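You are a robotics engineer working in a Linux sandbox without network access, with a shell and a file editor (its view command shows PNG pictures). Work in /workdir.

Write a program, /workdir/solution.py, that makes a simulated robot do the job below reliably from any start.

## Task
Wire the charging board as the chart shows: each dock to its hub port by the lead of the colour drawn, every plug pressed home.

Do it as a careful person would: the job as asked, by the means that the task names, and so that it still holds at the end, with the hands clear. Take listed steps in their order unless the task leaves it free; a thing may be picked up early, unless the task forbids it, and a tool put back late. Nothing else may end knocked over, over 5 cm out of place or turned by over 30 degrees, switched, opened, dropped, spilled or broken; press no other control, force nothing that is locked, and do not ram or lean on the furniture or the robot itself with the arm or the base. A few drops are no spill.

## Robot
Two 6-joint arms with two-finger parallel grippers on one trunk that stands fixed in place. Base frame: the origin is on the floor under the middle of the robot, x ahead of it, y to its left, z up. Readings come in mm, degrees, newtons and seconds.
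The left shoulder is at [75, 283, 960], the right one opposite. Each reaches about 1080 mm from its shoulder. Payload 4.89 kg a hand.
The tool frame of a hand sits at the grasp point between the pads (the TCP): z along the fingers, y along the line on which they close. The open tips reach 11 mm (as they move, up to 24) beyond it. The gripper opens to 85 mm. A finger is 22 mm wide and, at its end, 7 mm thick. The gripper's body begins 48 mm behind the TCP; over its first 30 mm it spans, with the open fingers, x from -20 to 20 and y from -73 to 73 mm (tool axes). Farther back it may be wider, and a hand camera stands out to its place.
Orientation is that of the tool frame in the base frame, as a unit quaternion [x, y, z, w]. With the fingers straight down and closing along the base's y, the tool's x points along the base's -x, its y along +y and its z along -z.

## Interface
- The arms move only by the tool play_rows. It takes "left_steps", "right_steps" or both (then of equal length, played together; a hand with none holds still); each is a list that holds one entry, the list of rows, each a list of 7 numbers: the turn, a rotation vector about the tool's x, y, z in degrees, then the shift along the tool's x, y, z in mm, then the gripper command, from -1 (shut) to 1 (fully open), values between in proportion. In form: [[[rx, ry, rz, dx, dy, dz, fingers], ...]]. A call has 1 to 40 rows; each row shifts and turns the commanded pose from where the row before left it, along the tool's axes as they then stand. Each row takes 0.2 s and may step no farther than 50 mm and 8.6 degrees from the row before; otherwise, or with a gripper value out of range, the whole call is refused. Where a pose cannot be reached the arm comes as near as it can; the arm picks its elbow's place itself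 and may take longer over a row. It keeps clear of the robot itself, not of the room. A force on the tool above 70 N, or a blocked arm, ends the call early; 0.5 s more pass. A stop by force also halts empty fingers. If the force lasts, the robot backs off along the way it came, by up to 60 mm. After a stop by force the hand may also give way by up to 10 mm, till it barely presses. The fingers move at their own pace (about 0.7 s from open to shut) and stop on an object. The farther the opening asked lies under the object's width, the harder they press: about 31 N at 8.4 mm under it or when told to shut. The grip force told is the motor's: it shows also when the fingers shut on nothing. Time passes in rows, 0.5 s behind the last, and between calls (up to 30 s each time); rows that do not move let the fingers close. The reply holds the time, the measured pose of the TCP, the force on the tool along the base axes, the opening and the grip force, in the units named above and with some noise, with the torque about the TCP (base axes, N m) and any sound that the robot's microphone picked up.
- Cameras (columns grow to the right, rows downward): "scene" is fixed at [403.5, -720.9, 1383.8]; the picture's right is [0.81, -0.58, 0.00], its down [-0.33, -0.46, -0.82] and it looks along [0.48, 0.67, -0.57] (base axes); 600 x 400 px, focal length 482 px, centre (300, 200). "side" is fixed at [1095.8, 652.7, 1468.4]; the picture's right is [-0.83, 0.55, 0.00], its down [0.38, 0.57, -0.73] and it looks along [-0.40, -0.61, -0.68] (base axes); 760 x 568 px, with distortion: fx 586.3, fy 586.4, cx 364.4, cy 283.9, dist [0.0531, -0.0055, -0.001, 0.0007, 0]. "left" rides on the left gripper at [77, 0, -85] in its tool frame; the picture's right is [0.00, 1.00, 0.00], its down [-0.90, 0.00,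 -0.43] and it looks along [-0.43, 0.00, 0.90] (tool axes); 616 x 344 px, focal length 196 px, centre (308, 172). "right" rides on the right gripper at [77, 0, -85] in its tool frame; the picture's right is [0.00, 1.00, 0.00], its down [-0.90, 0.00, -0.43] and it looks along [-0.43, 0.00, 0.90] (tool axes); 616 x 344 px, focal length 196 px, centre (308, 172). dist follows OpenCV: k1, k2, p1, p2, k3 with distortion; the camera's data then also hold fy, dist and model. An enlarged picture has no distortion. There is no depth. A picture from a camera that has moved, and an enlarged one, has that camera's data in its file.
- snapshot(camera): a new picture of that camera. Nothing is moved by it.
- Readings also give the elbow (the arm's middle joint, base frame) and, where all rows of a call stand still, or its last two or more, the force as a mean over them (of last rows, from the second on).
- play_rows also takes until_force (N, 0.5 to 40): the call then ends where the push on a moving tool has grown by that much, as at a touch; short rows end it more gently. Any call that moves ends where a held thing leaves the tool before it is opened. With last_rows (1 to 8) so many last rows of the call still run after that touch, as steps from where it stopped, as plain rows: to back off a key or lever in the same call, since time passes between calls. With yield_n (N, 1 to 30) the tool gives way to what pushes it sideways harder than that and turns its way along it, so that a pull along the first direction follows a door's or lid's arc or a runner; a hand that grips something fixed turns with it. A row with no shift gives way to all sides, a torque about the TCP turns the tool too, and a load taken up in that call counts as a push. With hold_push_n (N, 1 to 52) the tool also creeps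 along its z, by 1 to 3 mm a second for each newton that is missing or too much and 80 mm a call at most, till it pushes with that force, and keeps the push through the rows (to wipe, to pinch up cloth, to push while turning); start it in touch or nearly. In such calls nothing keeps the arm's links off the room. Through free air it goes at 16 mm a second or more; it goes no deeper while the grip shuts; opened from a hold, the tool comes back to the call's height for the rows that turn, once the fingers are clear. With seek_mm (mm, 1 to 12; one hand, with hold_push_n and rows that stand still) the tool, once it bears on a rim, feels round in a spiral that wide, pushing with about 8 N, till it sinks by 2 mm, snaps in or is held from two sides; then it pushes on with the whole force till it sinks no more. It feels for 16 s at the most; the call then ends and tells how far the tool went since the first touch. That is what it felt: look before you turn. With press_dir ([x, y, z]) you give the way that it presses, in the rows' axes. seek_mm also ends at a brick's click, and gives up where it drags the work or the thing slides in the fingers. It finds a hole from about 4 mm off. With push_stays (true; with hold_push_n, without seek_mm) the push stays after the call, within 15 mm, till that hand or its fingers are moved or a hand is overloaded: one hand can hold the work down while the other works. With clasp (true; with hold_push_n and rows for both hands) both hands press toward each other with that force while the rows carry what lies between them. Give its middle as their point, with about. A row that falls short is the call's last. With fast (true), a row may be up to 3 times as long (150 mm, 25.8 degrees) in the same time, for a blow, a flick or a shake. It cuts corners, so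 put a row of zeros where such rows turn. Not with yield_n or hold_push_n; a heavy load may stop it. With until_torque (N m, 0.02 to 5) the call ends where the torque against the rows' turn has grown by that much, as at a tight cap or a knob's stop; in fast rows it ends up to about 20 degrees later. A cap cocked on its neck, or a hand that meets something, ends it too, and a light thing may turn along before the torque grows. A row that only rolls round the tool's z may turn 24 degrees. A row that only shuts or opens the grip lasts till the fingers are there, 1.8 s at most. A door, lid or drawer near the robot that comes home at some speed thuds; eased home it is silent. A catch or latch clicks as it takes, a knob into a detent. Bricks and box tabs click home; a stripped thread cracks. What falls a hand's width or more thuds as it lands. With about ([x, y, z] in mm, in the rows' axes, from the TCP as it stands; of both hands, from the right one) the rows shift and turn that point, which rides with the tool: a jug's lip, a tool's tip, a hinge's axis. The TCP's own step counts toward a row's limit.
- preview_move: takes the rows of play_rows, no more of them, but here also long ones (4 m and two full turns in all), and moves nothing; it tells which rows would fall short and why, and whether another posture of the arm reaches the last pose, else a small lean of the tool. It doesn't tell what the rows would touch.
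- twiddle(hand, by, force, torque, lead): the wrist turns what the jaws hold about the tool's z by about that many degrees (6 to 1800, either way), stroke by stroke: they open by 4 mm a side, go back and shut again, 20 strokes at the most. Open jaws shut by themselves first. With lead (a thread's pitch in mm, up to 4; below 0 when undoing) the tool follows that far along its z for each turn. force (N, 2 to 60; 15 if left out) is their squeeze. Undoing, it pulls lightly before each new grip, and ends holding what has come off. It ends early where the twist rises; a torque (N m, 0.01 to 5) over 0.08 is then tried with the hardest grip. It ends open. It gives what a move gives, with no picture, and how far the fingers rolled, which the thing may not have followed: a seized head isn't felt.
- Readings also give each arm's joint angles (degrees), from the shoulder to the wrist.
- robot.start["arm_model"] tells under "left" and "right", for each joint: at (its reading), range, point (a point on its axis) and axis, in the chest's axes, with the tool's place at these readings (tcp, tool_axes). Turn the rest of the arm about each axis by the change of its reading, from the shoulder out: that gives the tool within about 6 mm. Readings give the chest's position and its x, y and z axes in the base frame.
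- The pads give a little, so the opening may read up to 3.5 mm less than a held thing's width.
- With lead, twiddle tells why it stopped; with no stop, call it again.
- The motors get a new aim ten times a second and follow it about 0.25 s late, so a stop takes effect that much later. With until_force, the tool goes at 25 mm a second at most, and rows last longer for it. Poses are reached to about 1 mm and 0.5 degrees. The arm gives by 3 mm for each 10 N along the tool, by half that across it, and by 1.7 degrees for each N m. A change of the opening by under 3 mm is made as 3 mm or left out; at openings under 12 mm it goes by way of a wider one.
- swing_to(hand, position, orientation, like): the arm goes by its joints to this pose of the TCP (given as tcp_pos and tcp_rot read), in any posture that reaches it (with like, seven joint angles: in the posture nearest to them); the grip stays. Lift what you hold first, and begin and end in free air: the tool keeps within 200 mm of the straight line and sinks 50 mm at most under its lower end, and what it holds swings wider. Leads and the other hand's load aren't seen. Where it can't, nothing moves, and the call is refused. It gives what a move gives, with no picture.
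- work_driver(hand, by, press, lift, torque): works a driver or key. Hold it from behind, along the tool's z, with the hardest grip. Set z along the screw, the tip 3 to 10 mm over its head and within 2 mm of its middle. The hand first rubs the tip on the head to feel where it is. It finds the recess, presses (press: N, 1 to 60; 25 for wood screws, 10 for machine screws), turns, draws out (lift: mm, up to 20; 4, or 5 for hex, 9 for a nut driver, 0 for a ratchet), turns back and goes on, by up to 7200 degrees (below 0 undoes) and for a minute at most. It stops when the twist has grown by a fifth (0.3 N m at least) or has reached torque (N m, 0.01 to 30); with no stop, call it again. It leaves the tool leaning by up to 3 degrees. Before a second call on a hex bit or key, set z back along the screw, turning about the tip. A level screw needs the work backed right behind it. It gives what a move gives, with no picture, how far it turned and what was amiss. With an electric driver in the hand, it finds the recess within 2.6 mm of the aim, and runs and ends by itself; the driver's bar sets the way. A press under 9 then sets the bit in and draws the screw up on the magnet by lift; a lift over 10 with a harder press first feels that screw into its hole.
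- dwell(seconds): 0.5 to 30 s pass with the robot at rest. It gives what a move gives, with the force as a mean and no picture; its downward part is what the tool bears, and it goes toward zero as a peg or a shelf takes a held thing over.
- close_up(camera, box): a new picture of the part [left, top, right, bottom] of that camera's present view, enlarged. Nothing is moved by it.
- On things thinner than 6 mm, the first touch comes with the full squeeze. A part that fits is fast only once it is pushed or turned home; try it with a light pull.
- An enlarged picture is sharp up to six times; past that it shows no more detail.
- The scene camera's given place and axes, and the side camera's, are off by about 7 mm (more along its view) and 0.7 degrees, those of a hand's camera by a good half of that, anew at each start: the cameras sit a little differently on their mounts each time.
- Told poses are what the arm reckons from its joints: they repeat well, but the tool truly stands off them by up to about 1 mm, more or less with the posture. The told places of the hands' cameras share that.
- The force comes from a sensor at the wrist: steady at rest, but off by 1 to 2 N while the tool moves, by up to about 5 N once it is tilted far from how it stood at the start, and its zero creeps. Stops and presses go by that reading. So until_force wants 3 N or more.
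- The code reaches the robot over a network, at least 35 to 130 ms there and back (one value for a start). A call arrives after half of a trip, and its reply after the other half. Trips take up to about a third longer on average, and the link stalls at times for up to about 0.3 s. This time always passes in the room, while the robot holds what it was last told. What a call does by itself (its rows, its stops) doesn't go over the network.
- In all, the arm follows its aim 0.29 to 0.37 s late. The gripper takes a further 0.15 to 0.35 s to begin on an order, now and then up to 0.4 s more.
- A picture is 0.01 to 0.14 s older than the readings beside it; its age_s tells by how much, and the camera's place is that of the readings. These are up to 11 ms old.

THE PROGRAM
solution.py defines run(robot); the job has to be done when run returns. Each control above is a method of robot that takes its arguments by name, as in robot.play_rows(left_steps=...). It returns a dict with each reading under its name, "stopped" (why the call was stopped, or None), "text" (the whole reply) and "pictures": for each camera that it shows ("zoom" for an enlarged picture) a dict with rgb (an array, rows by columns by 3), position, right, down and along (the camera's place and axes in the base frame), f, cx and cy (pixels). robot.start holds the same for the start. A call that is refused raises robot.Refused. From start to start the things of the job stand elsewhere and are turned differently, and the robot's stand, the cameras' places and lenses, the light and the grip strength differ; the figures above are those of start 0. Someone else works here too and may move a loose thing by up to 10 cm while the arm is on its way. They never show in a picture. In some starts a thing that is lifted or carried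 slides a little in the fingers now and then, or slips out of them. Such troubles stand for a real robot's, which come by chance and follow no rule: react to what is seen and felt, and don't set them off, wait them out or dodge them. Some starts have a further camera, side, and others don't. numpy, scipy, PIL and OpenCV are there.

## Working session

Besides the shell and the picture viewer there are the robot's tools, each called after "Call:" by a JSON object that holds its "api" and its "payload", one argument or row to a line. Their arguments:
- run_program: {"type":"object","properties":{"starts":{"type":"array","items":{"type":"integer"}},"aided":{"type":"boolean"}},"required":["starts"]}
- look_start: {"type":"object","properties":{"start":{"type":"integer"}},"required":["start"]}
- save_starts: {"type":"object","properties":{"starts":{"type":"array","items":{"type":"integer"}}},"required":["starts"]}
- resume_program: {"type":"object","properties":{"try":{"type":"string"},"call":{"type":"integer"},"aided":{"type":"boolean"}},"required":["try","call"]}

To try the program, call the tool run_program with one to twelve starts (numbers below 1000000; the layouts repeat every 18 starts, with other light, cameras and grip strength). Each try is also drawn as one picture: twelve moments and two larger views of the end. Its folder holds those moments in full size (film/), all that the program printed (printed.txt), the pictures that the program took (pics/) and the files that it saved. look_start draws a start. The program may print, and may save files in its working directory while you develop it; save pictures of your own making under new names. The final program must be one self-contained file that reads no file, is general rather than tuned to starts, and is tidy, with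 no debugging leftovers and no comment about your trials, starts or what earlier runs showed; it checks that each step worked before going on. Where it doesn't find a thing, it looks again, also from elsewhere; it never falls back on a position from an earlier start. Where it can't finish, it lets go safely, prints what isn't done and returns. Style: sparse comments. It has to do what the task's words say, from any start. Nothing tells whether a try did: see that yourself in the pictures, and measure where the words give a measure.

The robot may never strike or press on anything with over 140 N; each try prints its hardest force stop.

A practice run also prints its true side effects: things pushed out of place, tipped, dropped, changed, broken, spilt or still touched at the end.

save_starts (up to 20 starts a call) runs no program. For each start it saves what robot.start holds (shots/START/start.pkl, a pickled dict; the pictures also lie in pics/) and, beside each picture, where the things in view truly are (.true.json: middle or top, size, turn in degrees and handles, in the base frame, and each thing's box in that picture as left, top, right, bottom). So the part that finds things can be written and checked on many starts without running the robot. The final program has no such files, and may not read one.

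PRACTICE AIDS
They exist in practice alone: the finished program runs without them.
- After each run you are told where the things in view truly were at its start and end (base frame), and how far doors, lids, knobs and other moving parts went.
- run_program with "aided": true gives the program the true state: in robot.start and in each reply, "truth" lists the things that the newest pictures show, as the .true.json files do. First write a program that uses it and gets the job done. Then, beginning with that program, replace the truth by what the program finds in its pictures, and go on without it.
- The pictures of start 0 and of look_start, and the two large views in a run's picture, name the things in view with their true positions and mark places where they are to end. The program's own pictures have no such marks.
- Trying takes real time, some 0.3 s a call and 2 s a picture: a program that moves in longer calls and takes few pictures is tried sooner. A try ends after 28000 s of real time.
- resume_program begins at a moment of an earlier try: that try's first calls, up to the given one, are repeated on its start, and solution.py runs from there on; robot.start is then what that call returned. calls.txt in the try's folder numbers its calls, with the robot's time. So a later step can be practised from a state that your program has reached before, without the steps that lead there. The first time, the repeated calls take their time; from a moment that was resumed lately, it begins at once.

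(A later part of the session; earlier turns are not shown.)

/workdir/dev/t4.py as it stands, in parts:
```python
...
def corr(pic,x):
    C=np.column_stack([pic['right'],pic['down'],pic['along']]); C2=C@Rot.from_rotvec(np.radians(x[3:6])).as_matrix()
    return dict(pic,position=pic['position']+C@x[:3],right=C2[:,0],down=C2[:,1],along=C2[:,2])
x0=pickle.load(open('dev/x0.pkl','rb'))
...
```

View /workdir/v/m.png

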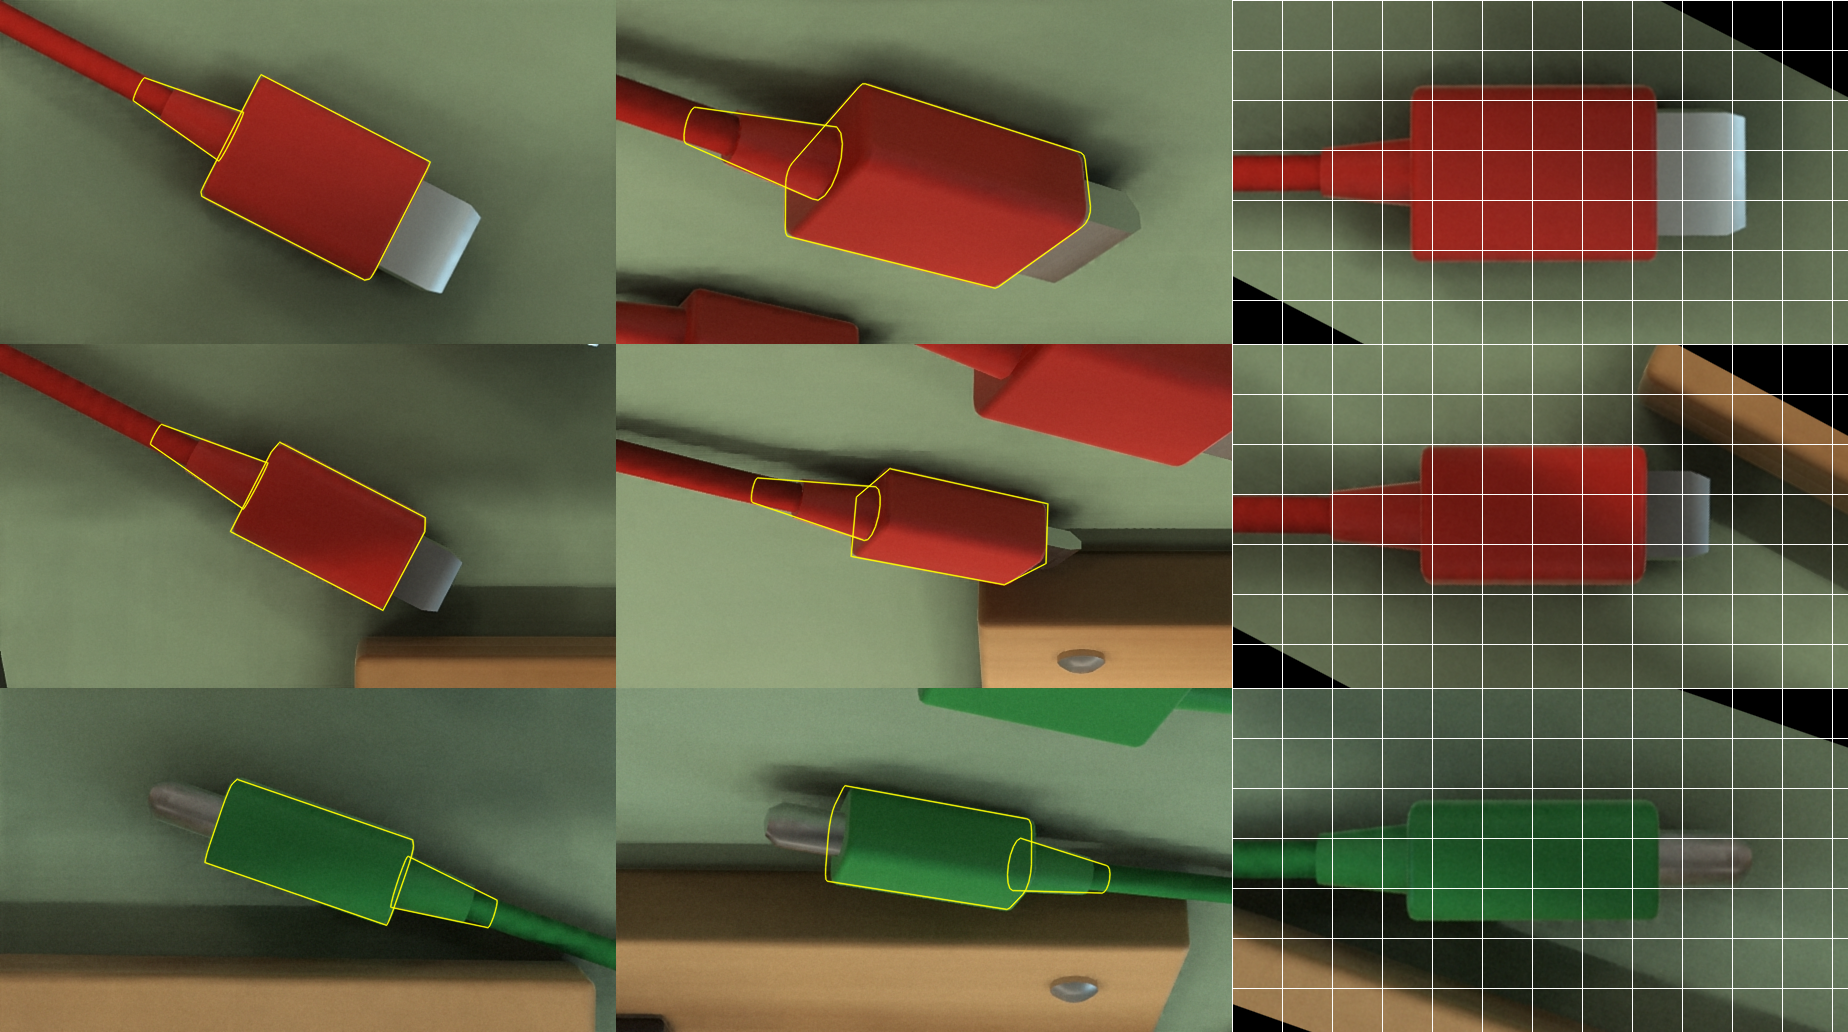

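```bash
cd /workdir; cat > dev/p1_base.py <<'EOF'
"""Wire the charging board as its chart shows.

One hand picks a plug off the table and lets the lead hang, the other takes the
hanging plug, and each hand presses its plug home. Millimetres and degrees.
Board frame: origin in the middle hub port, x toward the docks, z up.
Plug frame: origin in the middle of the body, x toward the tip, y across the width.
"""
import itertools
from collections import namedtuple

import cv2
import numpy as np
from numpy.linalg import inv, norm
from scipy.optimize import least_squares
from scipy.spatial.transform import Rotation

X, Y, Z = np.eye(3)

Kind = namedtuple("Kind", "length width thick metal")
HUB_PLUG = Kind(24, 17, 9, 9)
FLAT_PLUG = Kind(22, 13, 8, 7)
ROUND_PLUG = Kind(24, 11, 10, 9)
RELIEF = 9

# hue, hue tolerance, least saturation
COLOURS = {"red": (3, 11, 0.5), "orange": (23, 8, 0.66), "green": (132, 22, 0.43),
           "blue": (219, 14, 0.48), "purple": (270, 22, 0.32)}

PORTS = np.array([[0, 84 - 42 * i, 0] for i in range(5)], float)
DOCKS = np.array([[101, 160 - 80 * i, 0] for i in range(5)], float)
TABLE = -44.4
# x from, x to, y from, y to, top
BLOCKS = np.array([[-900, 900, -2000, 2000, TABLE], [-43, 205, -210, 210, -32],
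                   [-33, 26, -110, 110, 0], [-11, 11, -129, 129, -25],
                   [72, 189, -192, 192, 0], [128, 189, -192, 192, 15],
                   [283, 500, -210, 210, 10], [330, 500, -210, 210, 110],
                   [385, 500, -210, 210, 225]], float)

JOINT_RANGE = np.array([[-168, 168], [-93, 110], [8, 160], [-60, 265], [16, 164], [-172, 172]])


class Setback(Exception):
    """A step did not work out; the job goes on from what is then seen and felt."""


# ---------------------------------------------------------------- geometry

def unit(v):
    return np.asarray(v, float) / norm(v)


def pose(rot=None, at=(0, 0, 0)):
    out = np.eye(4)
    if rot is not None:
        out[:3, :3] = rot
    out[:3, 3] = at
    return out


def shift(by):
    return pose(at=by)


def turn(axis, degrees):
    return pose(Rotation.from_rotvec(np.radians(degrees) * np.asarray(axis)).as_matrix())


def frame(x, y, at=(0, 0, 0)):
    x = unit(x)
    y = unit(y - x * np.dot(x, y))
    return pose(np.column_stack([x, y, np.cross(x, y)]), at)


def place(frame_, points):
    return np.asarray(points, float) @ frame_[:3, :3].T + frame_[:3, 3]


def rotvec(a, b):
    return np.degrees(Rotation.from_matrix(a[:3, :3].T @ b[:3, :3]).as_rotvec())


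def twist(six):
    return pose(Rotation.from_rotvec(np.radians(six[3:])).as_matrix(), six[:3])


def between(a, b, share):
    out = a @ turn(rotvec(a, b), share)
    out[:3, 3] = a[:3, 3] + share * (b[:3, 3] - a[:3, 3])
    return out


def leaning(yaw, lean):
    """Fingers down, then leaning away from the robot, then turned about the vertical."""
    return turn(Z, yaw) @ turn(Y, 180 - lean)


# ---------------------------------------------------------------- pictures

class View:
    def __init__(self, picture, fix=np.eye(4)):
        self.rgb = picture["rgb"].astype(np.float32) / 255
        self.told = frame(picture["right"], np.asarray(picture["down"]), picture["position"])
        self.pose = self.told @ fix
        self.f = picture["f"]
        self.centre = np.array([picture["cx"], picture["cy"]]) - 0.5
        self.size = np.array(self.rgb.shape[1::-1])
        self.masks = {}

    @property
    def eye(self):
        return self.pose[:3, 3]

    def project(self, points):
        local = (np.asarray(points) - self.eye) @ self.pose[:3, :3]
        return self.centre + self.f * local[..., :2] / np.maximum(local[..., 2:], 1)

    def sees(self, points, margin=0):
        pixels = self.project(points)
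        return np.all((pixels > margin) & (pixels < self.size - margin), axis=-1)

    def ray(self, pixels):
        flat = (np.asarray(pixels, float) - self.centre) / self.f
        return flat @ self.pose[:3, :2].T + self.pose[:3, 2]

    def on_level(self, pixels, z):
        ray = self.ray(pixels)
        return self.eye + ray * (z - self.eye[2]) / np.minimum(ray[..., 2:], -0.05)

    def scale(self, point):
        """Pixels per millimetre at the point."""
        return self.f / max((point - self.eye) @ self.pose[:3, 2], 1)

    def mask(self, colour):
        if colour not in self.masks:
            hue, tolerance, least = COLOURS[colour]
            hsv = cv2.cvtColor(cv2.GaussianBlur(self.rgb, (0, 0), 0.7), cv2.COLOR_RGB2HSV)
            h, s, v = cv2.split(hsv)
            near = np.abs((h - hue + 180) % 360 - 180) < tolerance
            self.masks[colour] = (near & (s > least) & (s * v > 0.07)).astype(np.float32)
        return self.masks[colour]

    def flat(self, image, plane, half, grain):
        """The image as it lies in the x-y plane of a frame; rows run along x."""
        return sample(image, self.project(place(plane, grid(half, grain))))


def grid(half, grain):
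    xs, ys = (np.arange(-round(h / grain), round(h / grain) + 1) * grain for h in half)
    return np.stack(np.meshgrid(xs, ys, [0.0], indexing="ij"), -1)[:, :, 0]


def sample(image, pixels):
    return cv2.remap(image, pixels.astype(np.float32), None, cv2.INTER_LINEAR)


def box_distance(points, half):
    return (np.abs(points[..., :2]) - half).max(-1)


def socket_pattern(kind, grain):
    if kind == HUB_PLUG:
        points = grid((14, 10), grain)
        bright = np.minimum(box_distance(points, (2.8, 6.3)), -box_distance(points, (11.6, 7.1)))
    elif kind == FLAT_PLUG:
        bright = box_distance(grid((6, 6.5), grain), (1.9, 4.8))
    else:
        bright = norm(grid((6, 6), grain), axis=-1) - 3.2
    return cv2.GaussianBlur(np.clip(bright / grain + 0.5, 0, 1).astype(np.float32), (0, 0), 0.5 / grain)


def find_socket(view, board, at, kind, reach, grain=0.25):
    """Where the socket near `at` (board frame) appears, and how well it matches."""
    pattern = socket_pattern(kind, grain)
    half = (np.array(pattern.shape) - 1) / 2 * grain + reach
    image = view.flat(view.rgb.mean(2), board @ shift(at), half, grain)
    score = cv2.matchTemplate(image, pattern, cv2.TM_CCOEFF_NORMED)
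    i, j = np.unravel_index(score.argmax(), score.shape)
    if not (0 < i < len(score) - 1 and 0 < j < len(score) - 1):
        return at, 0.0
    peak = [k + (a - c) / (2 * (a + c - 2 * b) - 1e-9)
            for k, (a, b, c) in ((i, score[i - 1:i + 2, j]), (j, score[i, j - 1:j + 2]))]
    return at + np.append((np.array(peak) - (len(score) - 1) / 2) * grain, 0), score[i, j]


def find_hub(view, centre):
    """The board's rough pose from the row of hub ports, or None."""
    grain = 1.5
    points = grid((16, 100), grain)
    pattern = np.zeros(points.shape[:2], np.float32)
    for port in PORTS:
        bright = np.minimum(box_distance(points - port, (2.8, 6.3)), -box_distance(points - port, (11.6, 7.1)))
        pattern += np.clip(bright / grain + 0.5, 0, 1)
    pattern = cv2.GaussianBlur(pattern, (0, 0), 1)
    grey = view.rgb.min(2)
    best, board = 0.6, None
    for dz, yaw in itertools.product(range(-60, 61, 12), range(-24, 25, 3)):
        plane = shift(centre + dz * Z) @ turn(Z, yaw)
        score = cv2.matchTemplate(view.flat(grey, plane, (280, 420), grain), pattern, cv2.TM_CCOEFF_NORMED)
        if score.max() > best:
            best = score.max()
            peak = np.array(np.unravel_index(score.argmax(), score.shape)) - (np.array(score.shape) - 1) / 2
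            board = plane @ shift(np.append(peak * grain, 0))
    return board


def sight_sockets(view, board, reach):
    """(socket index, kind, pixel) of each socket that shows clearly."""
    found = []
    for index, at in enumerate(np.vstack([PORTS, DOCKS])):
        if view.sees(place(board, at), 12):
            kinds = [HUB_PLUG] if index < len(PORTS) else [FLAT_PLUG, ROUND_PLUG]
            (spot, score), kind = max(((find_socket(view, board, at, k, reach), k) for k in kinds),
                                      key=lambda match: match[0][1])
            if score > 0.88:
                found.append((index, kind, view.project(place(board, spot))))
    return found


def adjust(sightings, board):
    """Board pose and camera mounting error that best explain (view, sockets) pairs."""
    sockets = np.vstack([PORTS, DOCKS])

    def unpack(x):
        return board @ shift(x[:3]) @ turn(Z, x[3]), twist(x[4:])

    def errors(x):
        trial, fix = unpack(x)
        out = [x[4:] / [60, 60, 60, 6, 6, 6]]
        for view, found in sightings:
            view.pose = view.told @ fix
            for index, _, pixel in found:
                point = place(trial, sockets[index])
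                out.append((view.project(point) - pixel) / view.scale(point))
        return np.concatenate(out)

    result = least_squares(errors, np.zeros(10), loss="soft_l1", f_scale=0.3)
    return *unpack(result.x), np.median(np.abs(errors(result.x)[6:]))


def read_chart(view, board):
    """{colour: (port index, dock index)} as drawn, or None if it can't be read."""
    grain = 1.0
    plane = board @ shift([380, 0, 90]) @ turn(Y, -60)
    rgb = view.flat(view.rgb, plane, (200, 300), grain)
    light, spread = rgb.min(2), rgb.max(2) - rgb.min(2)
    middle = light[80:-80, 150:-150]
    paper = (light > 0.7 * np.percentile(middle, 70)) & (spread < 0.3 * rgb.max(2))
    _, labels, stats, _ = cv2.connectedComponentsWithStats(paper.astype(np.uint8))
    sheet = np.zeros(paper.shape, np.uint8)
    corners = cv2.findNonZero((labels == 1 + stats[1:, 4].argmax()).astype(np.uint8))
    cv2.fillConvexPoly(sheet, cv2.convexHull(corners), 1)
    ends = {}
    for colour in COLOURS:
        drawn = (view.flat(view.mask(colour), plane, (200, 300), grain) > 0.5) & (sheet > 0)
        icons = cv2.morphologyEx(drawn.astype(np.uint8), cv2.MORPH_OPEN, np.ones((7, 7), np.uint8))
        count, _, stats, centres = cv2.connectedComponentsWithStats(icons)
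        if count < 3:
            return None
        pair = centres[1 + np.argsort(-stats[1:, 4])[:2]]
        ends[colour] = pair[np.argsort(pair[:, 1])]
    spots = np.array(list(ends.values()))
    gaps = np.diff(np.sort(spots[:, :, 0], axis=0), axis=0)
    if np.ptp(spots[:, :, 1], axis=0).max() > 30 or (gaps.max(0) > 1.4 * gaps.min(0)).any():
        return None
    ranks = np.argsort(np.argsort(-spots[:, :, 0], axis=0), axis=0)
    return {colour: (int(port), int(dock)) for colour, (port, dock) in zip(ends, ranks)}


# ---------------------------------------------------------------- plugs in pictures

def plug_parts(kind):
    """Corner points of the convex parts: body, strain relief, start of the cord."""
    radius = 1.0
    half = np.array([kind.length, kind.width, kind.thick]) / 2 - radius
    rounding = [unit(v) for v in itertools.product((0, 1), repeat=3) if any(v)]
    body = [np.array(signs) * (half + radius * r) for signs in itertools.product((-1, 1), repeat=3) for r in rounding]
    angles = np.radians(np.arange(0, 360, 22.5))

    def cone(*rings):
        return np.array([[-kind.length / 2 - back, r * np.cos(a), r * np.sin(a)] for back, r in rings for a in angles])

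    return np.array(body), cone((0, 3.3), (RELIEF, 2.4)), cone((RELIEF - 1, 2.4), (RELIEF + 4, 2.4))


PARTS = {kind: plug_parts(kind) for kind in (HUB_PLUG, FLAT_PLUG, ROUND_PLUG)}


def outline(view, plug, kind):
    """Points along the plug's coloured silhouette, with their outward normals in the picture."""
    hulls = []
    for part in PARTS[kind]:
        points = place(plug, part)
        pixels = view.project(points)
        order = cv2.convexHull(pixels.astype(np.float32), returnPoints=False)[:, 0]
        edges = np.roll(pixels[order], -1, 0) - pixels[order]
        lengths = norm(edges, axis=1) + 1e-9
        hulls.append((points[order], pixels[order], edges[:, ::-1] * [1, -1] / lengths[:, None], lengths))
    scale = view.scale(plug[:3, 3])
    all_points, all_normals = [], []
    for index, (points, _, normals, lengths) in enumerate(hulls[:2]):
        ends = np.cumsum(lengths)
        along = np.linspace(0, ends[-1], (90, 30)[index], endpoint=False)
        edge = np.searchsorted(ends, along, side="right")
        share = (1 - (ends[edge] - along) / lengths[edge])[:, None]
        spots = points[edge] * (1 - share) + np.roll(points, -1, 0)[edge] * share
        keep = view.sees(spots, 2)
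        for _, corners, sides, _ in hulls[:index] + hulls[index + 1:]:
            keep &= (view.project(spots) @ sides.T - (corners * sides).sum(1)).max(1) > 0.8 * scale
        all_points.append(spots[keep])
        all_normals.append(normals[edge][keep])
    return np.vstack(all_points), np.vstack(all_normals)


def edge_offsets(view, colour, points, normals, reach, scale):
    """How far outward of each outline point the colour ends, in millimetres."""
    steps = np.linspace(-reach, reach, 21)
    pixels = view.project(points)[:, None] + normals[:, None] * (steps * scale)[:, None]
    return (2 * sample(view.mask(colour), pixels).mean(1) - 1) * reach


FREE = (30, 30, 30, 40, 40, 40)
COARSE = (4, 4, 4, 3, 3, 2, 2, 1.5, 1.5, 1, 1, 1)
FINE = (2, 1.5, 1, 1, 0.8, 0.8)


def fit_plug(views, colour, kind, guess, play=FREE, reaches=COARSE):
    """The pose near `guess` that fits the silhouettes, and the share of outline that it explains."""
    plug, score = guess, 0.0
    for reach in reaches:
        moved = np.concatenate([(inv(guess) @ plug)[:3, 3], rotvec(guess, plug)])
        rows, errors, shares = [np.diag(1 / np.array(play))], [-moved / play], []
        for view in views:
            points, normals = outline(view, plug, kind)
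            if len(points) < 30:
                return guess, 0.0
            scale = view.scale(plug[:3, 3])
            offsets = edge_offsets(view, colour, points, normals, reach, scale)
            local = place(inv(plug), points)
            start = view.project(points)
            slopes = [((view.project(place(plug @ step, local)) - start) * normals).sum(1) / (0.1 * scale)
                      for step in SMALL_STEPS]
            weights = (0.6 / reach) / np.hypot(1, 3 * offsets / reach) * (np.abs(offsets) < 0.97 * reach)
            rows.append(np.column_stack(slopes) * weights[:, None])
            errors.append(offsets * weights)
            shares.append(np.clip(1.25 - np.abs(offsets) / 0.6, 0, 1).sum() / max(len(points), 80))
        plug = plug @ twist(np.linalg.lstsq(np.vstack(rows), np.concatenate(errors), rcond=None)[0])
        score = np.mean(shares)
    return plug, score


SMALL_STEPS = [twist(0.1 * row) for row in np.eye(6)]

Blob = namedtuple("Blob", "pixel heading girth")


def thick_blobs(view, colour, scale):
    """Patches of the colour too thick to be cord; `scale` is one number or one for each pixel."""
    depth = (cv2.distanceTransform(view.mask(colour).astype(np.uint8), cv2.DIST_L2, 5) - 0.3) / scale
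    count, labels = cv2.connectedComponents((depth > 3.0).astype(np.uint8))
    blobs = []
    for label in range(1, count):
        rows, columns = np.nonzero(labels == label)
        girth = depth[rows, columns].max()
        if len(rows) > 5 and 3.6 < girth < 16:
            pixels = np.column_stack([columns, rows])
            middle = pixels.mean(0)
            blobs.append(Blob(middle, np.linalg.svd(pixels - middle, full_matrices=False)[2][0], girth))
    return sorted(blobs, key=lambda blob: -blob.girth)


def meet(sights):
    """The point nearest to the rays through (view, pixel) pairs, and by how much they miss it."""
    rays = [(view.eye, unit(view.ray(pixel))) for view, pixel in sights]
    across = [np.eye(3) - np.outer(ray, ray) for _, ray in rays]
    point = np.linalg.solve(sum(across), sum(a @ eye for a, (eye, _) in zip(across, rays)))
    return point, max(norm(a @ (point - eye)) for a, (eye, _) in zip(across, rays))


Seen = namedtuple("Seen", "kind pose score")


def find_plugs(views, colour, kinds, near, within):
    """Plugs of the colour that two views show near a point, the best fit first."""
    found = []
    blobs = [thick_blobs(view, colour, view.scale(near))[:4] for view in views]
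    for pair in itertools.product(*blobs):
        point, miss = meet([(view, blob.pixel) for view, blob in zip(views, pair)])
        if miss > 4 or norm(point - near) > within:
            continue
        planes = [unit(np.cross(view.ray(blob.pixel), view.pose[:3, :2] @ blob.heading))
                  for view, blob in zip(views, pair)]
        sight = unit(sum(unit(view.eye - point) for view in views))
        axis = np.linalg.svd(np.vstack(planes + [0.15 * sight]))[2][2]
        face = Z if abs(axis[2]) < 0.7 else sight
        fits = []
        for kind, sign, roll in itertools.product(kinds, (1, -1), (0, 60, 120)):
            guess = frame(sign * axis, np.cross(face, sign * axis), point) @ turn(X, roll)
            fits.append(Seen(kind, *fit_plug(views, colour, kind, guess)))
        best = max(fits, key=lambda seen: seen.score)
        best = Seen(best.kind, *fit_plug(views, colour, best.kind, best.pose, reaches=FINE))
        if best.score > 0.55:
            found.append(best)
    return sorted(found, key=lambda seen: -seen.score)
EOF
cat > dev/t5.py <<'EOF'
import sys,pickle,time; sys.path.insert(0,'dev')
from p1_base import *
np.set_printoptions(precision=2,suppress=True,linewidth=150)
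d='runs/007_start0/'
def L(n): return pickle.load(open(d+n+'.pkl','rb'))[0]
t=time.time(); board=find_hub(View(L('c0')),np.array([700,0,780.])); print(board,time.time()-t)
S=[]
for n in ['c0','c2','c5','c7']:
    v=View(L(n)); S.append((v,sight_sockets(v,board,12))); print(len(S[-1][1]),[k.width for _,k,_ in S[-1][1]])
board,fix,err=adjust(S,board); print(board,fix,err,time.time()-t)
print(read_chart(View(L('c3'),fix),board),read_chart(View(L('c4'),fix),board))
for ns,c,p in[(('p0','p2'),'red',[667,-205,744]),(('p1','p3'),'red',[704,-225,744]),(('p4','p5'),'green',[706,165,745]),(('c0','c5'),'red',[680,-210,745]),(('c1','c5'),'blue',[940,-270,745])]:
    t=time.time()
    for s in find_plugs([View(L(n),fix if c!='green' else np.eye(4)) for n in ns],c,[HUB_PLUG,FLAT_PLUG,ROUND_PLUG],np.array(p),50):
        print(ns,s.kind,s.pose[:3,3],Rotation.from_matrix(s.pose[:3,:3]).as_euler('xyz',degrees=True),s.score,time.time()-t)
for i in range(18):
    s=pickle.load(open(f'shots/{i}/start.pkl','rb'))
    for h in('right','left'):
        b=find_hub(View(s['pictures'][h]),np.array([700,0,780.]))
        if b is not None: print(i,h,b[:3,3],np.degrees(np.arctan2(b[1,0],b[0,0]))); break
EOF
python3 dev/t5.py
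```

```text
[[   0.93    0.36    0.   1030.54]
 [  -0.36    0.93    0.    128.59]
 [   0.      0.      1.    840.  ]
 [   0.      0.      0.      1.  ]] 6.857521295547485
0 []
0 []
0 []
0 []
[[   0.93    0.36    0.   1030.54]
 [  -0.36    0.93    0.    128.59]
 [   0.      0.      1.    840.  ]
 [   0.      0.      0.      1.  ]] [[1. 0. 0. 0.]
 [0. 1. 0. 0.]
 [0. 0. 1. 0.]
 [0. 0. 0. 1.]] nan 7.090414047241211
None None
('p0', 'p2') Kind(length=24, width=17, thick=9, metal=9) [ 668.87 -204.11  745.6 ] [ 9.08 -0.09 63.33] 0.7956542 0.5705475807189941
('p1', 'p3') Kind(length=22, width=13, thick=8, metal=7) [ 706.07 -221.97  744.89] [48.57  0.93 62.21] 0.8177415 0.7015256881713867
('p4', 'p5') Kind(length=22, width=13, thick=8, metal=7) [705.05 166.73 742.77] [ 120.89    1.46 -108.12] 0.8133177 0.7635664939880371
('c0', 'c5') Kind(length=24, width=11, thick=10, metal=9) [ 705.17 -221.83  746.96] [-4.52 -7.51 63.18] 0.578641 1.051337718963623
0 left [760.  -13.5 780. ] 0.0
1 right [659.5  93.  780. ] 0.0
2 right [710.5  43.5 792. ] 0.0
3 right [713.5  36.  792. ] 0.0
4 right [667.  -16.5 792. ] 0.0
5 right [667.  -64.5 780. ] 0.0
6 right [722.5 -60.  780. ] 0.0
7 right [664.  -58.5 780. ] 0.0
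8 right [667.  42. 780.] 0.0
9 right [ 563.5 -103.5  792. ] 0.0
10 right [605.5  -9.  792. ] 0.0
11 right [ 707.5 -108.   792. ] 0.0
12 right [ 610. -111.  792.] 0.0
13 right [664.   40.5 780. ] 0.0
14 right [607.  84. 792.] 0.0
15 right [659.5 -10.5 792. ] 0.0
16 right [664.   -1.5 780. ] 0.0
17 right [572.5  -6.  756. ] 0.0
numpy/_core/fromnumeric.py:3860: RuntimeWarning: Mean of empty slice.
  return _methods._mean(a, axis=axis, dtype=dtype,
numpy/_core/_methods.py:144: RuntimeWarning: invalid value encountered in scalar divide
  ret = ret.dtype.type(ret / rcount)
```

```bash
cd /workdir; ls; ls dev runs; cat dev/p1_base.py
```

```text
dev
pics
runs
shots
solution.py
start0
v
dev:
e1.py
e2.py
e3.py
e4.py
e5.py
e6.py
kin.py
lib0.py
mont.py
p1_base.py
t1.py
t2.py
t3.py
t4.py
t5.py
x0.pkl

runs:
002_start0
003_start0
004_start0
005_start0
006_start0
007_start0
"""Wire the charging board as its chart shows.

One hand picks a plug off the table and lets the lead hang, the other takes the
hanging plug, and each hand presses its plug home. Millimetres and degrees.
Board frame: origin in the middle hub port, x toward the docks, z up.
Plug frame: origin in the middle of the body, x toward the tip, y across the width.
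"""
import itertools
from collections import namedtuple

import cv2
import numpy as np
from numpy.linalg import inv, norm
from scipy.optimize import least_squares
from scipy.spatial.transform import Rotation

X, Y, Z = np.eye(3)

Kind = namedtuple("Kind", "length width thick metal")
HUB_PLUG = Kind(24, 17, 9, 9)
FLAT_PLUG = Kind(22, 13, 8, 7)
ROUND_PLUG = Kind(24, 11, 10, 9)
RELIEF = 9

# hue, hue tolerance, least saturation
COLOURS = {"red": (3, 11, 0.5), "orange": (23, 8, 0.66), "green": (132, 22, 0.43),
           "blue": (219, 14, 0.48), "purple": (270, 22, 0.32)}

PORTS = np.array([[0, 84 - 42 * i, 0] for i in range(5)], float)
DOCKS = np.array([[101, 160 - 80 * i, 0] for i in range(5)], float)
TABLE = -44.4
# x from, x to, y from, y to, top
BLOCKS = np.array([[-900, 900, -2000, 2000, TABLE], [-43, 205, -210, 210, -32],
                   [-33, 26, -110, 110, 0], [-11, 11, -129, 129, -25],
                   [72, 189, -192, 192, 0], [128, 189, -192, 192, 15],
                   [283, 500, -210, 210, 10], [330, 500, -210, 210, 110],
                   [385, 500, -210, 210, 225]], float)

JOINT_RANGE = np.array([[-168, 168], [-93, 110], [8, 160], [-60, 265], [16, 164], [-172, 172]])


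class Setback(Exception):
    """A step did not work out; the job goes on from what is then seen and felt."""


# ---------------------------------------------------------------- geometry

def unit(v):
    return np.asarray(v, float) / norm(v)


def pose(rot=None, at=(0, 0, 0)):
    out = np.eye(4)
    if rot is not None:
        out[:3, :3] = rot
    out[:3, 3] = at
    return out


def shift(by):
    return pose(at=by)


def turn(axis, degrees):
    return pose(Rotation.from_rotvec(np.radians(degrees) * np.asarray(axis)).as_matrix())


def frame(x, y, at=(0, 0, 0)):
    x = unit(x)
    y = unit(y - x * np.dot(x, y))
    return pose(np.column_stack([x, y, np.cross(x, y)]), at)


def place(frame_, points):
    return np.asarray(points, float) @ frame_[:3, :3].T + frame_[:3, 3]


def rotvec(a, b):
    return np.degrees(Rotation.from_matrix(a[:3, :3].T @ b[:3, :3]).as_rotvec())


def twist(six):
    return pose(Rotation.from_rotvec(np.radians(six[3:])).as_matrix(), six[:3])


def between(a, b, share):
    out = a @ turn(rotvec(a, b), share)
    out[:3, 3] = a[:3, 3] + share * (b[:3, 3] - a[:3, 3])
    return out


def leaning(yaw, lean):
    """Fingers down, then leaning away from the robot, then turned about the vertical."""
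    return turn(Z, yaw) @ turn(Y, 180 - lean)


# ---------------------------------------------------------------- pictures

class View:
    def __init__(self, picture, fix=np.eye(4)):
        self.rgb = picture["rgb"].astype(np.float32) / 255
        self.told = frame(picture["right"], np.asarray(picture["down"]), picture["position"])
        self.pose = self.told @ fix
        self.f = picture["f"]
        self.centre = np.array([picture["cx"], picture["cy"]]) - 0.5
        self.size = np.array(self.rgb.shape[1::-1])
        self.masks = {}

    @property
    def eye(self):
        return self.pose[:3, 3]

    def project(self, points):
        local = (np.asarray(points) - self.eye) @ self.pose[:3, :3]
        return self.centre + self.f * local[..., :2] / np.maximum(local[..., 2:], 1)

    def sees(self, points, margin=0):
        pixels = self.project(points)
        return np.all((pixels > margin) & (pixels < self.size - margin), axis=-1)

    def ray(self, pixels):
        flat = (np.asarray(pixels, float) - self.centre) / self.f
        return flat @ self.pose[:3, :2].T + self.pose[:3, 2]

    def on_level(self, pixels, z):
        ray = self.ray(pixels)
        return self.eye + ray * (z - self.eye[2]) / np.minimum(ray[..., 2:], -0.05)

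    def scale(self, point):
        """Pixels per millimetre at the point."""
        return self.f / max((point - self.eye) @ self.pose[:3, 2], 1)

    def mask(self, colour):
        if colour not in self.masks:
            hue, tolerance, least = COLOURS[colour]
            hsv = cv2.cvtColor(cv2.GaussianBlur(self.rgb, (0, 0), 0.7), cv2.COLOR_RGB2HSV)
            h, s, v = cv2.split(hsv)
            near = np.abs((h - hue + 180) % 360 - 180) < tolerance
            self.masks[colour] = (near & (s > least) & (s * v > 0.07)).astype(np.float32)
        return self.masks[colour]

    def flat(self, image, plane, half, grain):
        """The image as it lies in the x-y plane of a frame; rows run along x."""
        return sample(image, self.project(place(plane, grid(half, grain))))


def grid(half, grain):
    xs, ys = (np.arange(-round(h / grain), round(h / grain) + 1) * grain for h in half)
    return np.stack(np.meshgrid(xs, ys, [0.0], indexing="ij"), -1)[:, :, 0]


def sample(image, pixels):
    return cv2.remap(image, pixels.astype(np.float32), None, cv2.INTER_LINEAR)


def box_distance(points, half):
    return (np.abs(points[..., :2]) - half).max(-1)


def socket_pattern(kind, grain):
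    if kind == HUB_PLUG:
        points = grid((14, 10), grain)
        bright = np.minimum(box_distance(points, (2.8, 6.3)), -box_distance(points, (11.6, 7.1)))
    elif kind == FLAT_PLUG:
        bright = box_distance(grid((6, 6.5), grain), (1.9, 4.8))
    else:
        bright = norm(grid((6, 6), grain), axis=-1) - 3.2
    return cv2.GaussianBlur(np.clip(bright / grain + 0.5, 0, 1).astype(np.float32), (0, 0), 0.5 / grain)


def find_socket(view, board, at, kind, reach, grain=0.25):
    """Where the socket near `at` (board frame) appears, and how well it matches."""
    pattern = socket_pattern(kind, grain)
    half = (np.array(pattern.shape) - 1) / 2 * grain + reach
    image = view.flat(view.rgb.mean(2), board @ shift(at), half, grain)
    score = cv2.matchTemplate(image, pattern, cv2.TM_CCOEFF_NORMED)
    i, j = np.unravel_index(score.argmax(), score.shape)
    if not (0 < i < len(score) - 1 and 0 < j < len(score) - 1):
        return at, 0.0
    peak = [k + (a - c) / (2 * (a + c - 2 * b) - 1e-9)
            for k, (a, b, c) in ((i, score[i - 1:i + 2, j]), (j, score[i, j - 1:j + 2]))]
    return at + np.append((np.array(peak) - (len(score) - 1) / 2) * grain, 0), score[i, j]


def find_hub(view, centre):
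    """The board's rough pose from the row of hub ports, or None."""
    grain = 1.5
    points = grid((16, 100), grain)
    pattern = np.zeros(points.shape[:2], np.float32)
    for port in PORTS:
        bright = np.minimum(box_distance(points - port, (2.8, 6.3)), -box_distance(points - port, (11.6, 7.1)))
        pattern += np.clip(bright / grain + 0.5, 0, 1)
    pattern = cv2.GaussianBlur(pattern, (0, 0), 1)
    grey = view.rgb.min(2)
    best, board = 0.6, None
    for dz, yaw in itertools.product(range(-60, 61, 12), range(-24, 25, 3)):
        plane = shift(centre + dz * Z) @ turn(Z, yaw)
        score = cv2.matchTemplate(view.flat(grey, plane, (280, 420), grain), pattern, cv2.TM_CCOEFF_NORMED)
        if score.max() > best:
            best = score.max()
            peak = np.array(np.unravel_index(score.argmax(), score.shape)) - (np.array(score.shape) - 1) / 2
            board = plane @ shift(np.append(peak * grain, 0))
    return board


def sight_sockets(view, board, reach):
    """(socket index, kind, pixel) of each socket that shows clearly."""
    found = []
    for index, at in enumerate(np.vstack([PORTS, DOCKS])):
        if view.sees(place(board, at), 12):
            kinds = [HUB_PLUG] if index < len(PORTS) else [FLAT_PLUG, ROUND_PLUG]
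            (spot, score), kind = max(((find_socket(view, board, at, k, reach), k) for k in kinds),
                                      key=lambda match: match[0][1])
            if score > 0.88:
                found.append((index, kind, view.project(place(board, spot))))
    return found


def adjust(sightings, board):
    """Board pose and camera mounting error that best explain (view, sockets) pairs."""
    sockets = np.vstack([PORTS, DOCKS])

    def unpack(x):
        return board @ shift(x[:3]) @ turn(Z, x[3]), twist(x[4:])

    def errors(x):
        trial, fix = unpack(x)
        out = [x[4:] / [60, 60, 60, 6, 6, 6]]
        for view, found in sightings:
            view.pose = view.told @ fix
            for index, _, pixel in found:
                point = place(trial, sockets[index])
                out.append((view.project(point) - pixel) / view.scale(point))
        return np.concatenate(out)

    result = least_squares(errors, np.zeros(10), loss="soft_l1", f_scale=0.3)
    return *unpack(result.x), np.median(np.abs(errors(result.x)[6:]))


def read_chart(view, board):
    """{colour: (port index, dock index)} as drawn, or None if it can't be read."""
    grain = 1.0
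    plane = board @ shift([380, 0, 90]) @ turn(Y, -60)
    rgb = view.flat(view.rgb, plane, (200, 300), grain)
    light, spread = rgb.min(2), rgb.max(2) - rgb.min(2)
    middle = light[80:-80, 150:-150]
    paper = (light > 0.7 * np.percentile(middle, 70)) & (spread < 0.3 * rgb.max(2))
    _, labels, stats, _ = cv2.connectedComponentsWithStats(paper.astype(np.uint8))
    sheet = np.zeros(paper.shape, np.uint8)
    corners = cv2.findNonZero((labels == 1 + stats[1:, 4].argmax()).astype(np.uint8))
    cv2.fillConvexPoly(sheet, cv2.convexHull(corners), 1)
    ends = {}
    for colour in COLOURS:
        drawn = (view.flat(view.mask(colour), plane, (200, 300), grain) > 0.5) & (sheet > 0)
        icons = cv2.morphologyEx(drawn.astype(np.uint8), cv2.MORPH_OPEN, np.ones((7, 7), np.uint8))
        count, _, stats, centres = cv2.connectedComponentsWithStats(icons)
        if count < 3:
            return None
        pair = centres[1 + np.argsort(-stats[1:, 4])[:2]]
        ends[colour] = pair[np.argsort(pair[:, 1])]
    spots = np.array(list(ends.values()))
    gaps = np.diff(np.sort(spots[:, :, 0], axis=0), axis=0)
    if np.ptp(spots[:, :, 1], axis=0).max() > 30 or (gaps.max(0) > 1.4 * gaps.min(0)).any():
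        return None
    ranks = np.argsort(np.argsort(-spots[:, :, 0], axis=0), axis=0)
    return {colour: (int(port), int(dock)) for colour, (port, dock) in zip(ends, ranks)}


# ---------------------------------------------------------------- plugs in pictures

def plug_parts(kind):
    """Corner points of the convex parts: body, strain relief, start of the cord."""
    radius = 1.0
    half = np.array([kind.length, kind.width, kind.thick]) / 2 - radius
    rounding = [unit(v) for v in itertools.product((0, 1), repeat=3) if any(v)]
    body = [np.array(signs) * (half + radius * r) for signs in itertools.product((-1, 1), repeat=3) for r in rounding]
    angles = np.radians(np.arange(0, 360, 22.5))

    def cone(*rings):
        return np.array([[-kind.length / 2 - back, r * np.cos(a), r * np.sin(a)] for back, r in rings for a in angles])

    return np.array(body), cone((0, 3.3), (RELIEF, 2.4)), cone((RELIEF - 1, 2.4), (RELIEF + 4, 2.4))


PARTS = {kind: plug_parts(kind) for kind in (HUB_PLUG, FLAT_PLUG, ROUND_PLUG)}


def outline(view, plug, kind):
    """Points along the plug's coloured silhouette, with their outward normals in the picture."""
    hulls = []
    for part in PARTS[kind]:
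        points = place(plug, part)
        pixels = view.project(points)
        order = cv2.convexHull(pixels.astype(np.float32), returnPoints=False)[:, 0]
        edges = np.roll(pixels[order], -1, 0) - pixels[order]
        lengths = norm(edges, axis=1) + 1e-9
        hulls.append((points[order], pixels[order], edges[:, ::-1] * [1, -1] / lengths[:, None], lengths))
    scale = view.scale(plug[:3, 3])
    all_points, all_normals = [], []
    for index, (points, _, normals, lengths) in enumerate(hulls[:2]):
        ends = np.cumsum(lengths)
        along = np.linspace(0, ends[-1], (90, 30)[index], endpoint=False)
        edge = np.searchsorted(ends, along, side="right")
        share = (1 - (ends[edge] - along) / lengths[edge])[:, None]
        spots = points[edge] * (1 - share) + np.roll(points, -1, 0)[edge] * share
        keep = view.sees(spots, 2)
        for _, corners, sides, _ in hulls[:index] + hulls[index + 1:]:
            keep &= (view.project(spots) @ sides.T - (corners * sides).sum(1)).max(1) > 0.8 * scale
        all_points.append(spots[keep])
        all_normals.append(normals[edge][keep])
    return np.vstack(all_points), np.vstack(all_normals)


def edge_offsets(view, colour, points, normals, reach, scale):
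    """How far outward of each outline point the colour ends, in millimetres."""
    steps = np.linspace(-reach, reach, 21)
    pixels = view.project(points)[:, None] + normals[:, None] * (steps * scale)[:, None]
    return (2 * sample(view.mask(colour), pixels).mean(1) - 1) * reach


FREE = (30, 30, 30, 40, 40, 40)
COARSE = (4, 4, 4, 3, 3, 2, 2, 1.5, 1.5, 1, 1, 1)
FINE = (2, 1.5, 1, 1, 0.8, 0.8)


def fit_plug(views, colour, kind, guess, play=FREE, reaches=COARSE):
    """The pose near `guess` that fits the silhouettes, and the share of outline that it explains."""
    plug, score = guess, 0.0
    for reach in reaches:
        moved = np.concatenate([(inv(guess) @ plug)[:3, 3], rotvec(guess, plug)])
        rows, errors, shares = [np.diag(1 / np.array(play))], [-moved / play], []
        for view in views:
            points, normals = outline(view, plug, kind)
            if len(points) < 30:
                return guess, 0.0
            scale = view.scale(plug[:3, 3])
            offsets = edge_offsets(view, colour, points, normals, reach, scale)
            local = place(inv(plug), points)
            start = view.project(points)
            slopes = [((view.project(place(plug @ step, local)) - start) * normals).sum(1) / (0.1 * scale)
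                      for step in SMALL_STEPS]
            weights = (0.6 / reach) / np.hypot(1, 3 * offsets / reach) * (np.abs(offsets) < 0.97 * reach)
            rows.append(np.column_stack(slopes) * weights[:, None])
            errors.append(offsets * weights)
            shares.append(np.clip(1.25 - np.abs(offsets) / 0.6, 0, 1).sum() / max(len(points), 80))
        plug = plug @ twist(np.linalg.lstsq(np.vstack(rows), np.concatenate(errors), rcond=None)[0])
        score = np.mean(shares)
    return plug, score


SMALL_STEPS = [twist(0.1 * row) for row in np.eye(6)]

Blob = namedtuple("Blob", "pixel heading girth")


def thick_blobs(view, colour, scale):
    """Patches of the colour too thick to be cord; `scale` is one number or one for each pixel."""
    depth = (cv2.distanceTransform(view.mask(colour).astype(np.uint8), cv2.DIST_L2, 5) - 0.3) / scale
    count, labels = cv2.connectedComponents((depth > 3.0).astype(np.uint8))
    blobs = []
    for label in range(1, count):
        rows, columns = np.nonzero(labels == label)
        girth = depth[rows, columns].max()
        if len(rows) > 5 and 3.6 < girth < 16:
            pixels = np.column_stack([columns, rows])
            middle = pixels.mean(0)
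            blobs.append(Blob(middle, np.linalg.svd(pixels - middle, full_matrices=False)[2][0], girth))
    return sorted(blobs, key=lambda blob: -blob.girth)


def meet(sights):
    """The point nearest to the rays through (view, pixel) pairs, and by how much they miss it."""
    rays = [(view.eye, unit(view.ray(pixel))) for view, pixel in sights]
    across = [np.eye(3) - np.outer(ray, ray) for _, ray in rays]
    point = np.linalg.solve(sum(across), sum(a @ eye for a, (eye, _) in zip(across, rays)))
    return point, max(norm(a @ (point - eye)) for a, (eye, _) in zip(across, rays))


Seen = namedtuple("Seen", "kind pose score")


def find_plugs(views, colour, kinds, near, within):
    """Plugs of the colour that two views show near a point, the best fit first."""
    found = []
    blobs = [thick_blobs(view, colour, view.scale(near))[:4] for view in views]
    for pair in itertools.product(*blobs):
        point, miss = meet([(view, blob.pixel) for view, blob in zip(views, pair)])
        if miss > 4 or norm(point - near) > within:
            continue
        planes = [unit(np.cross(view.ray(blob.pixel), view.pose[:3, :2] @ blob.heading))
                  for view, blob in zip(views, pair)]
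        sight = unit(sum(unit(view.eye - point) for view in views))
        axis = np.linalg.svd(np.vstack(planes + [0.15 * sight]))[2][2]
        face = Z if abs(axis[2]) < 0.7 else sight
        fits = []
        for kind, sign, roll in itertools.product(kinds, (1, -1), (0, 60, 120)):
            guess = frame(sign * axis, np.cross(face, sign * axis), point) @ turn(X, roll)
            fits.append(Seen(kind, *fit_plug(views, colour, kind, guess)))
        best = max(fits, key=lambda seen: seen.score)
        best = Seen(best.kind, *fit_plug(views, colour, best.kind, best.pose, reaches=FINE))
        if best.score > 0.55:
            found.append(best)
    return sorted(found, key=lambda seen: -seen.score)
```

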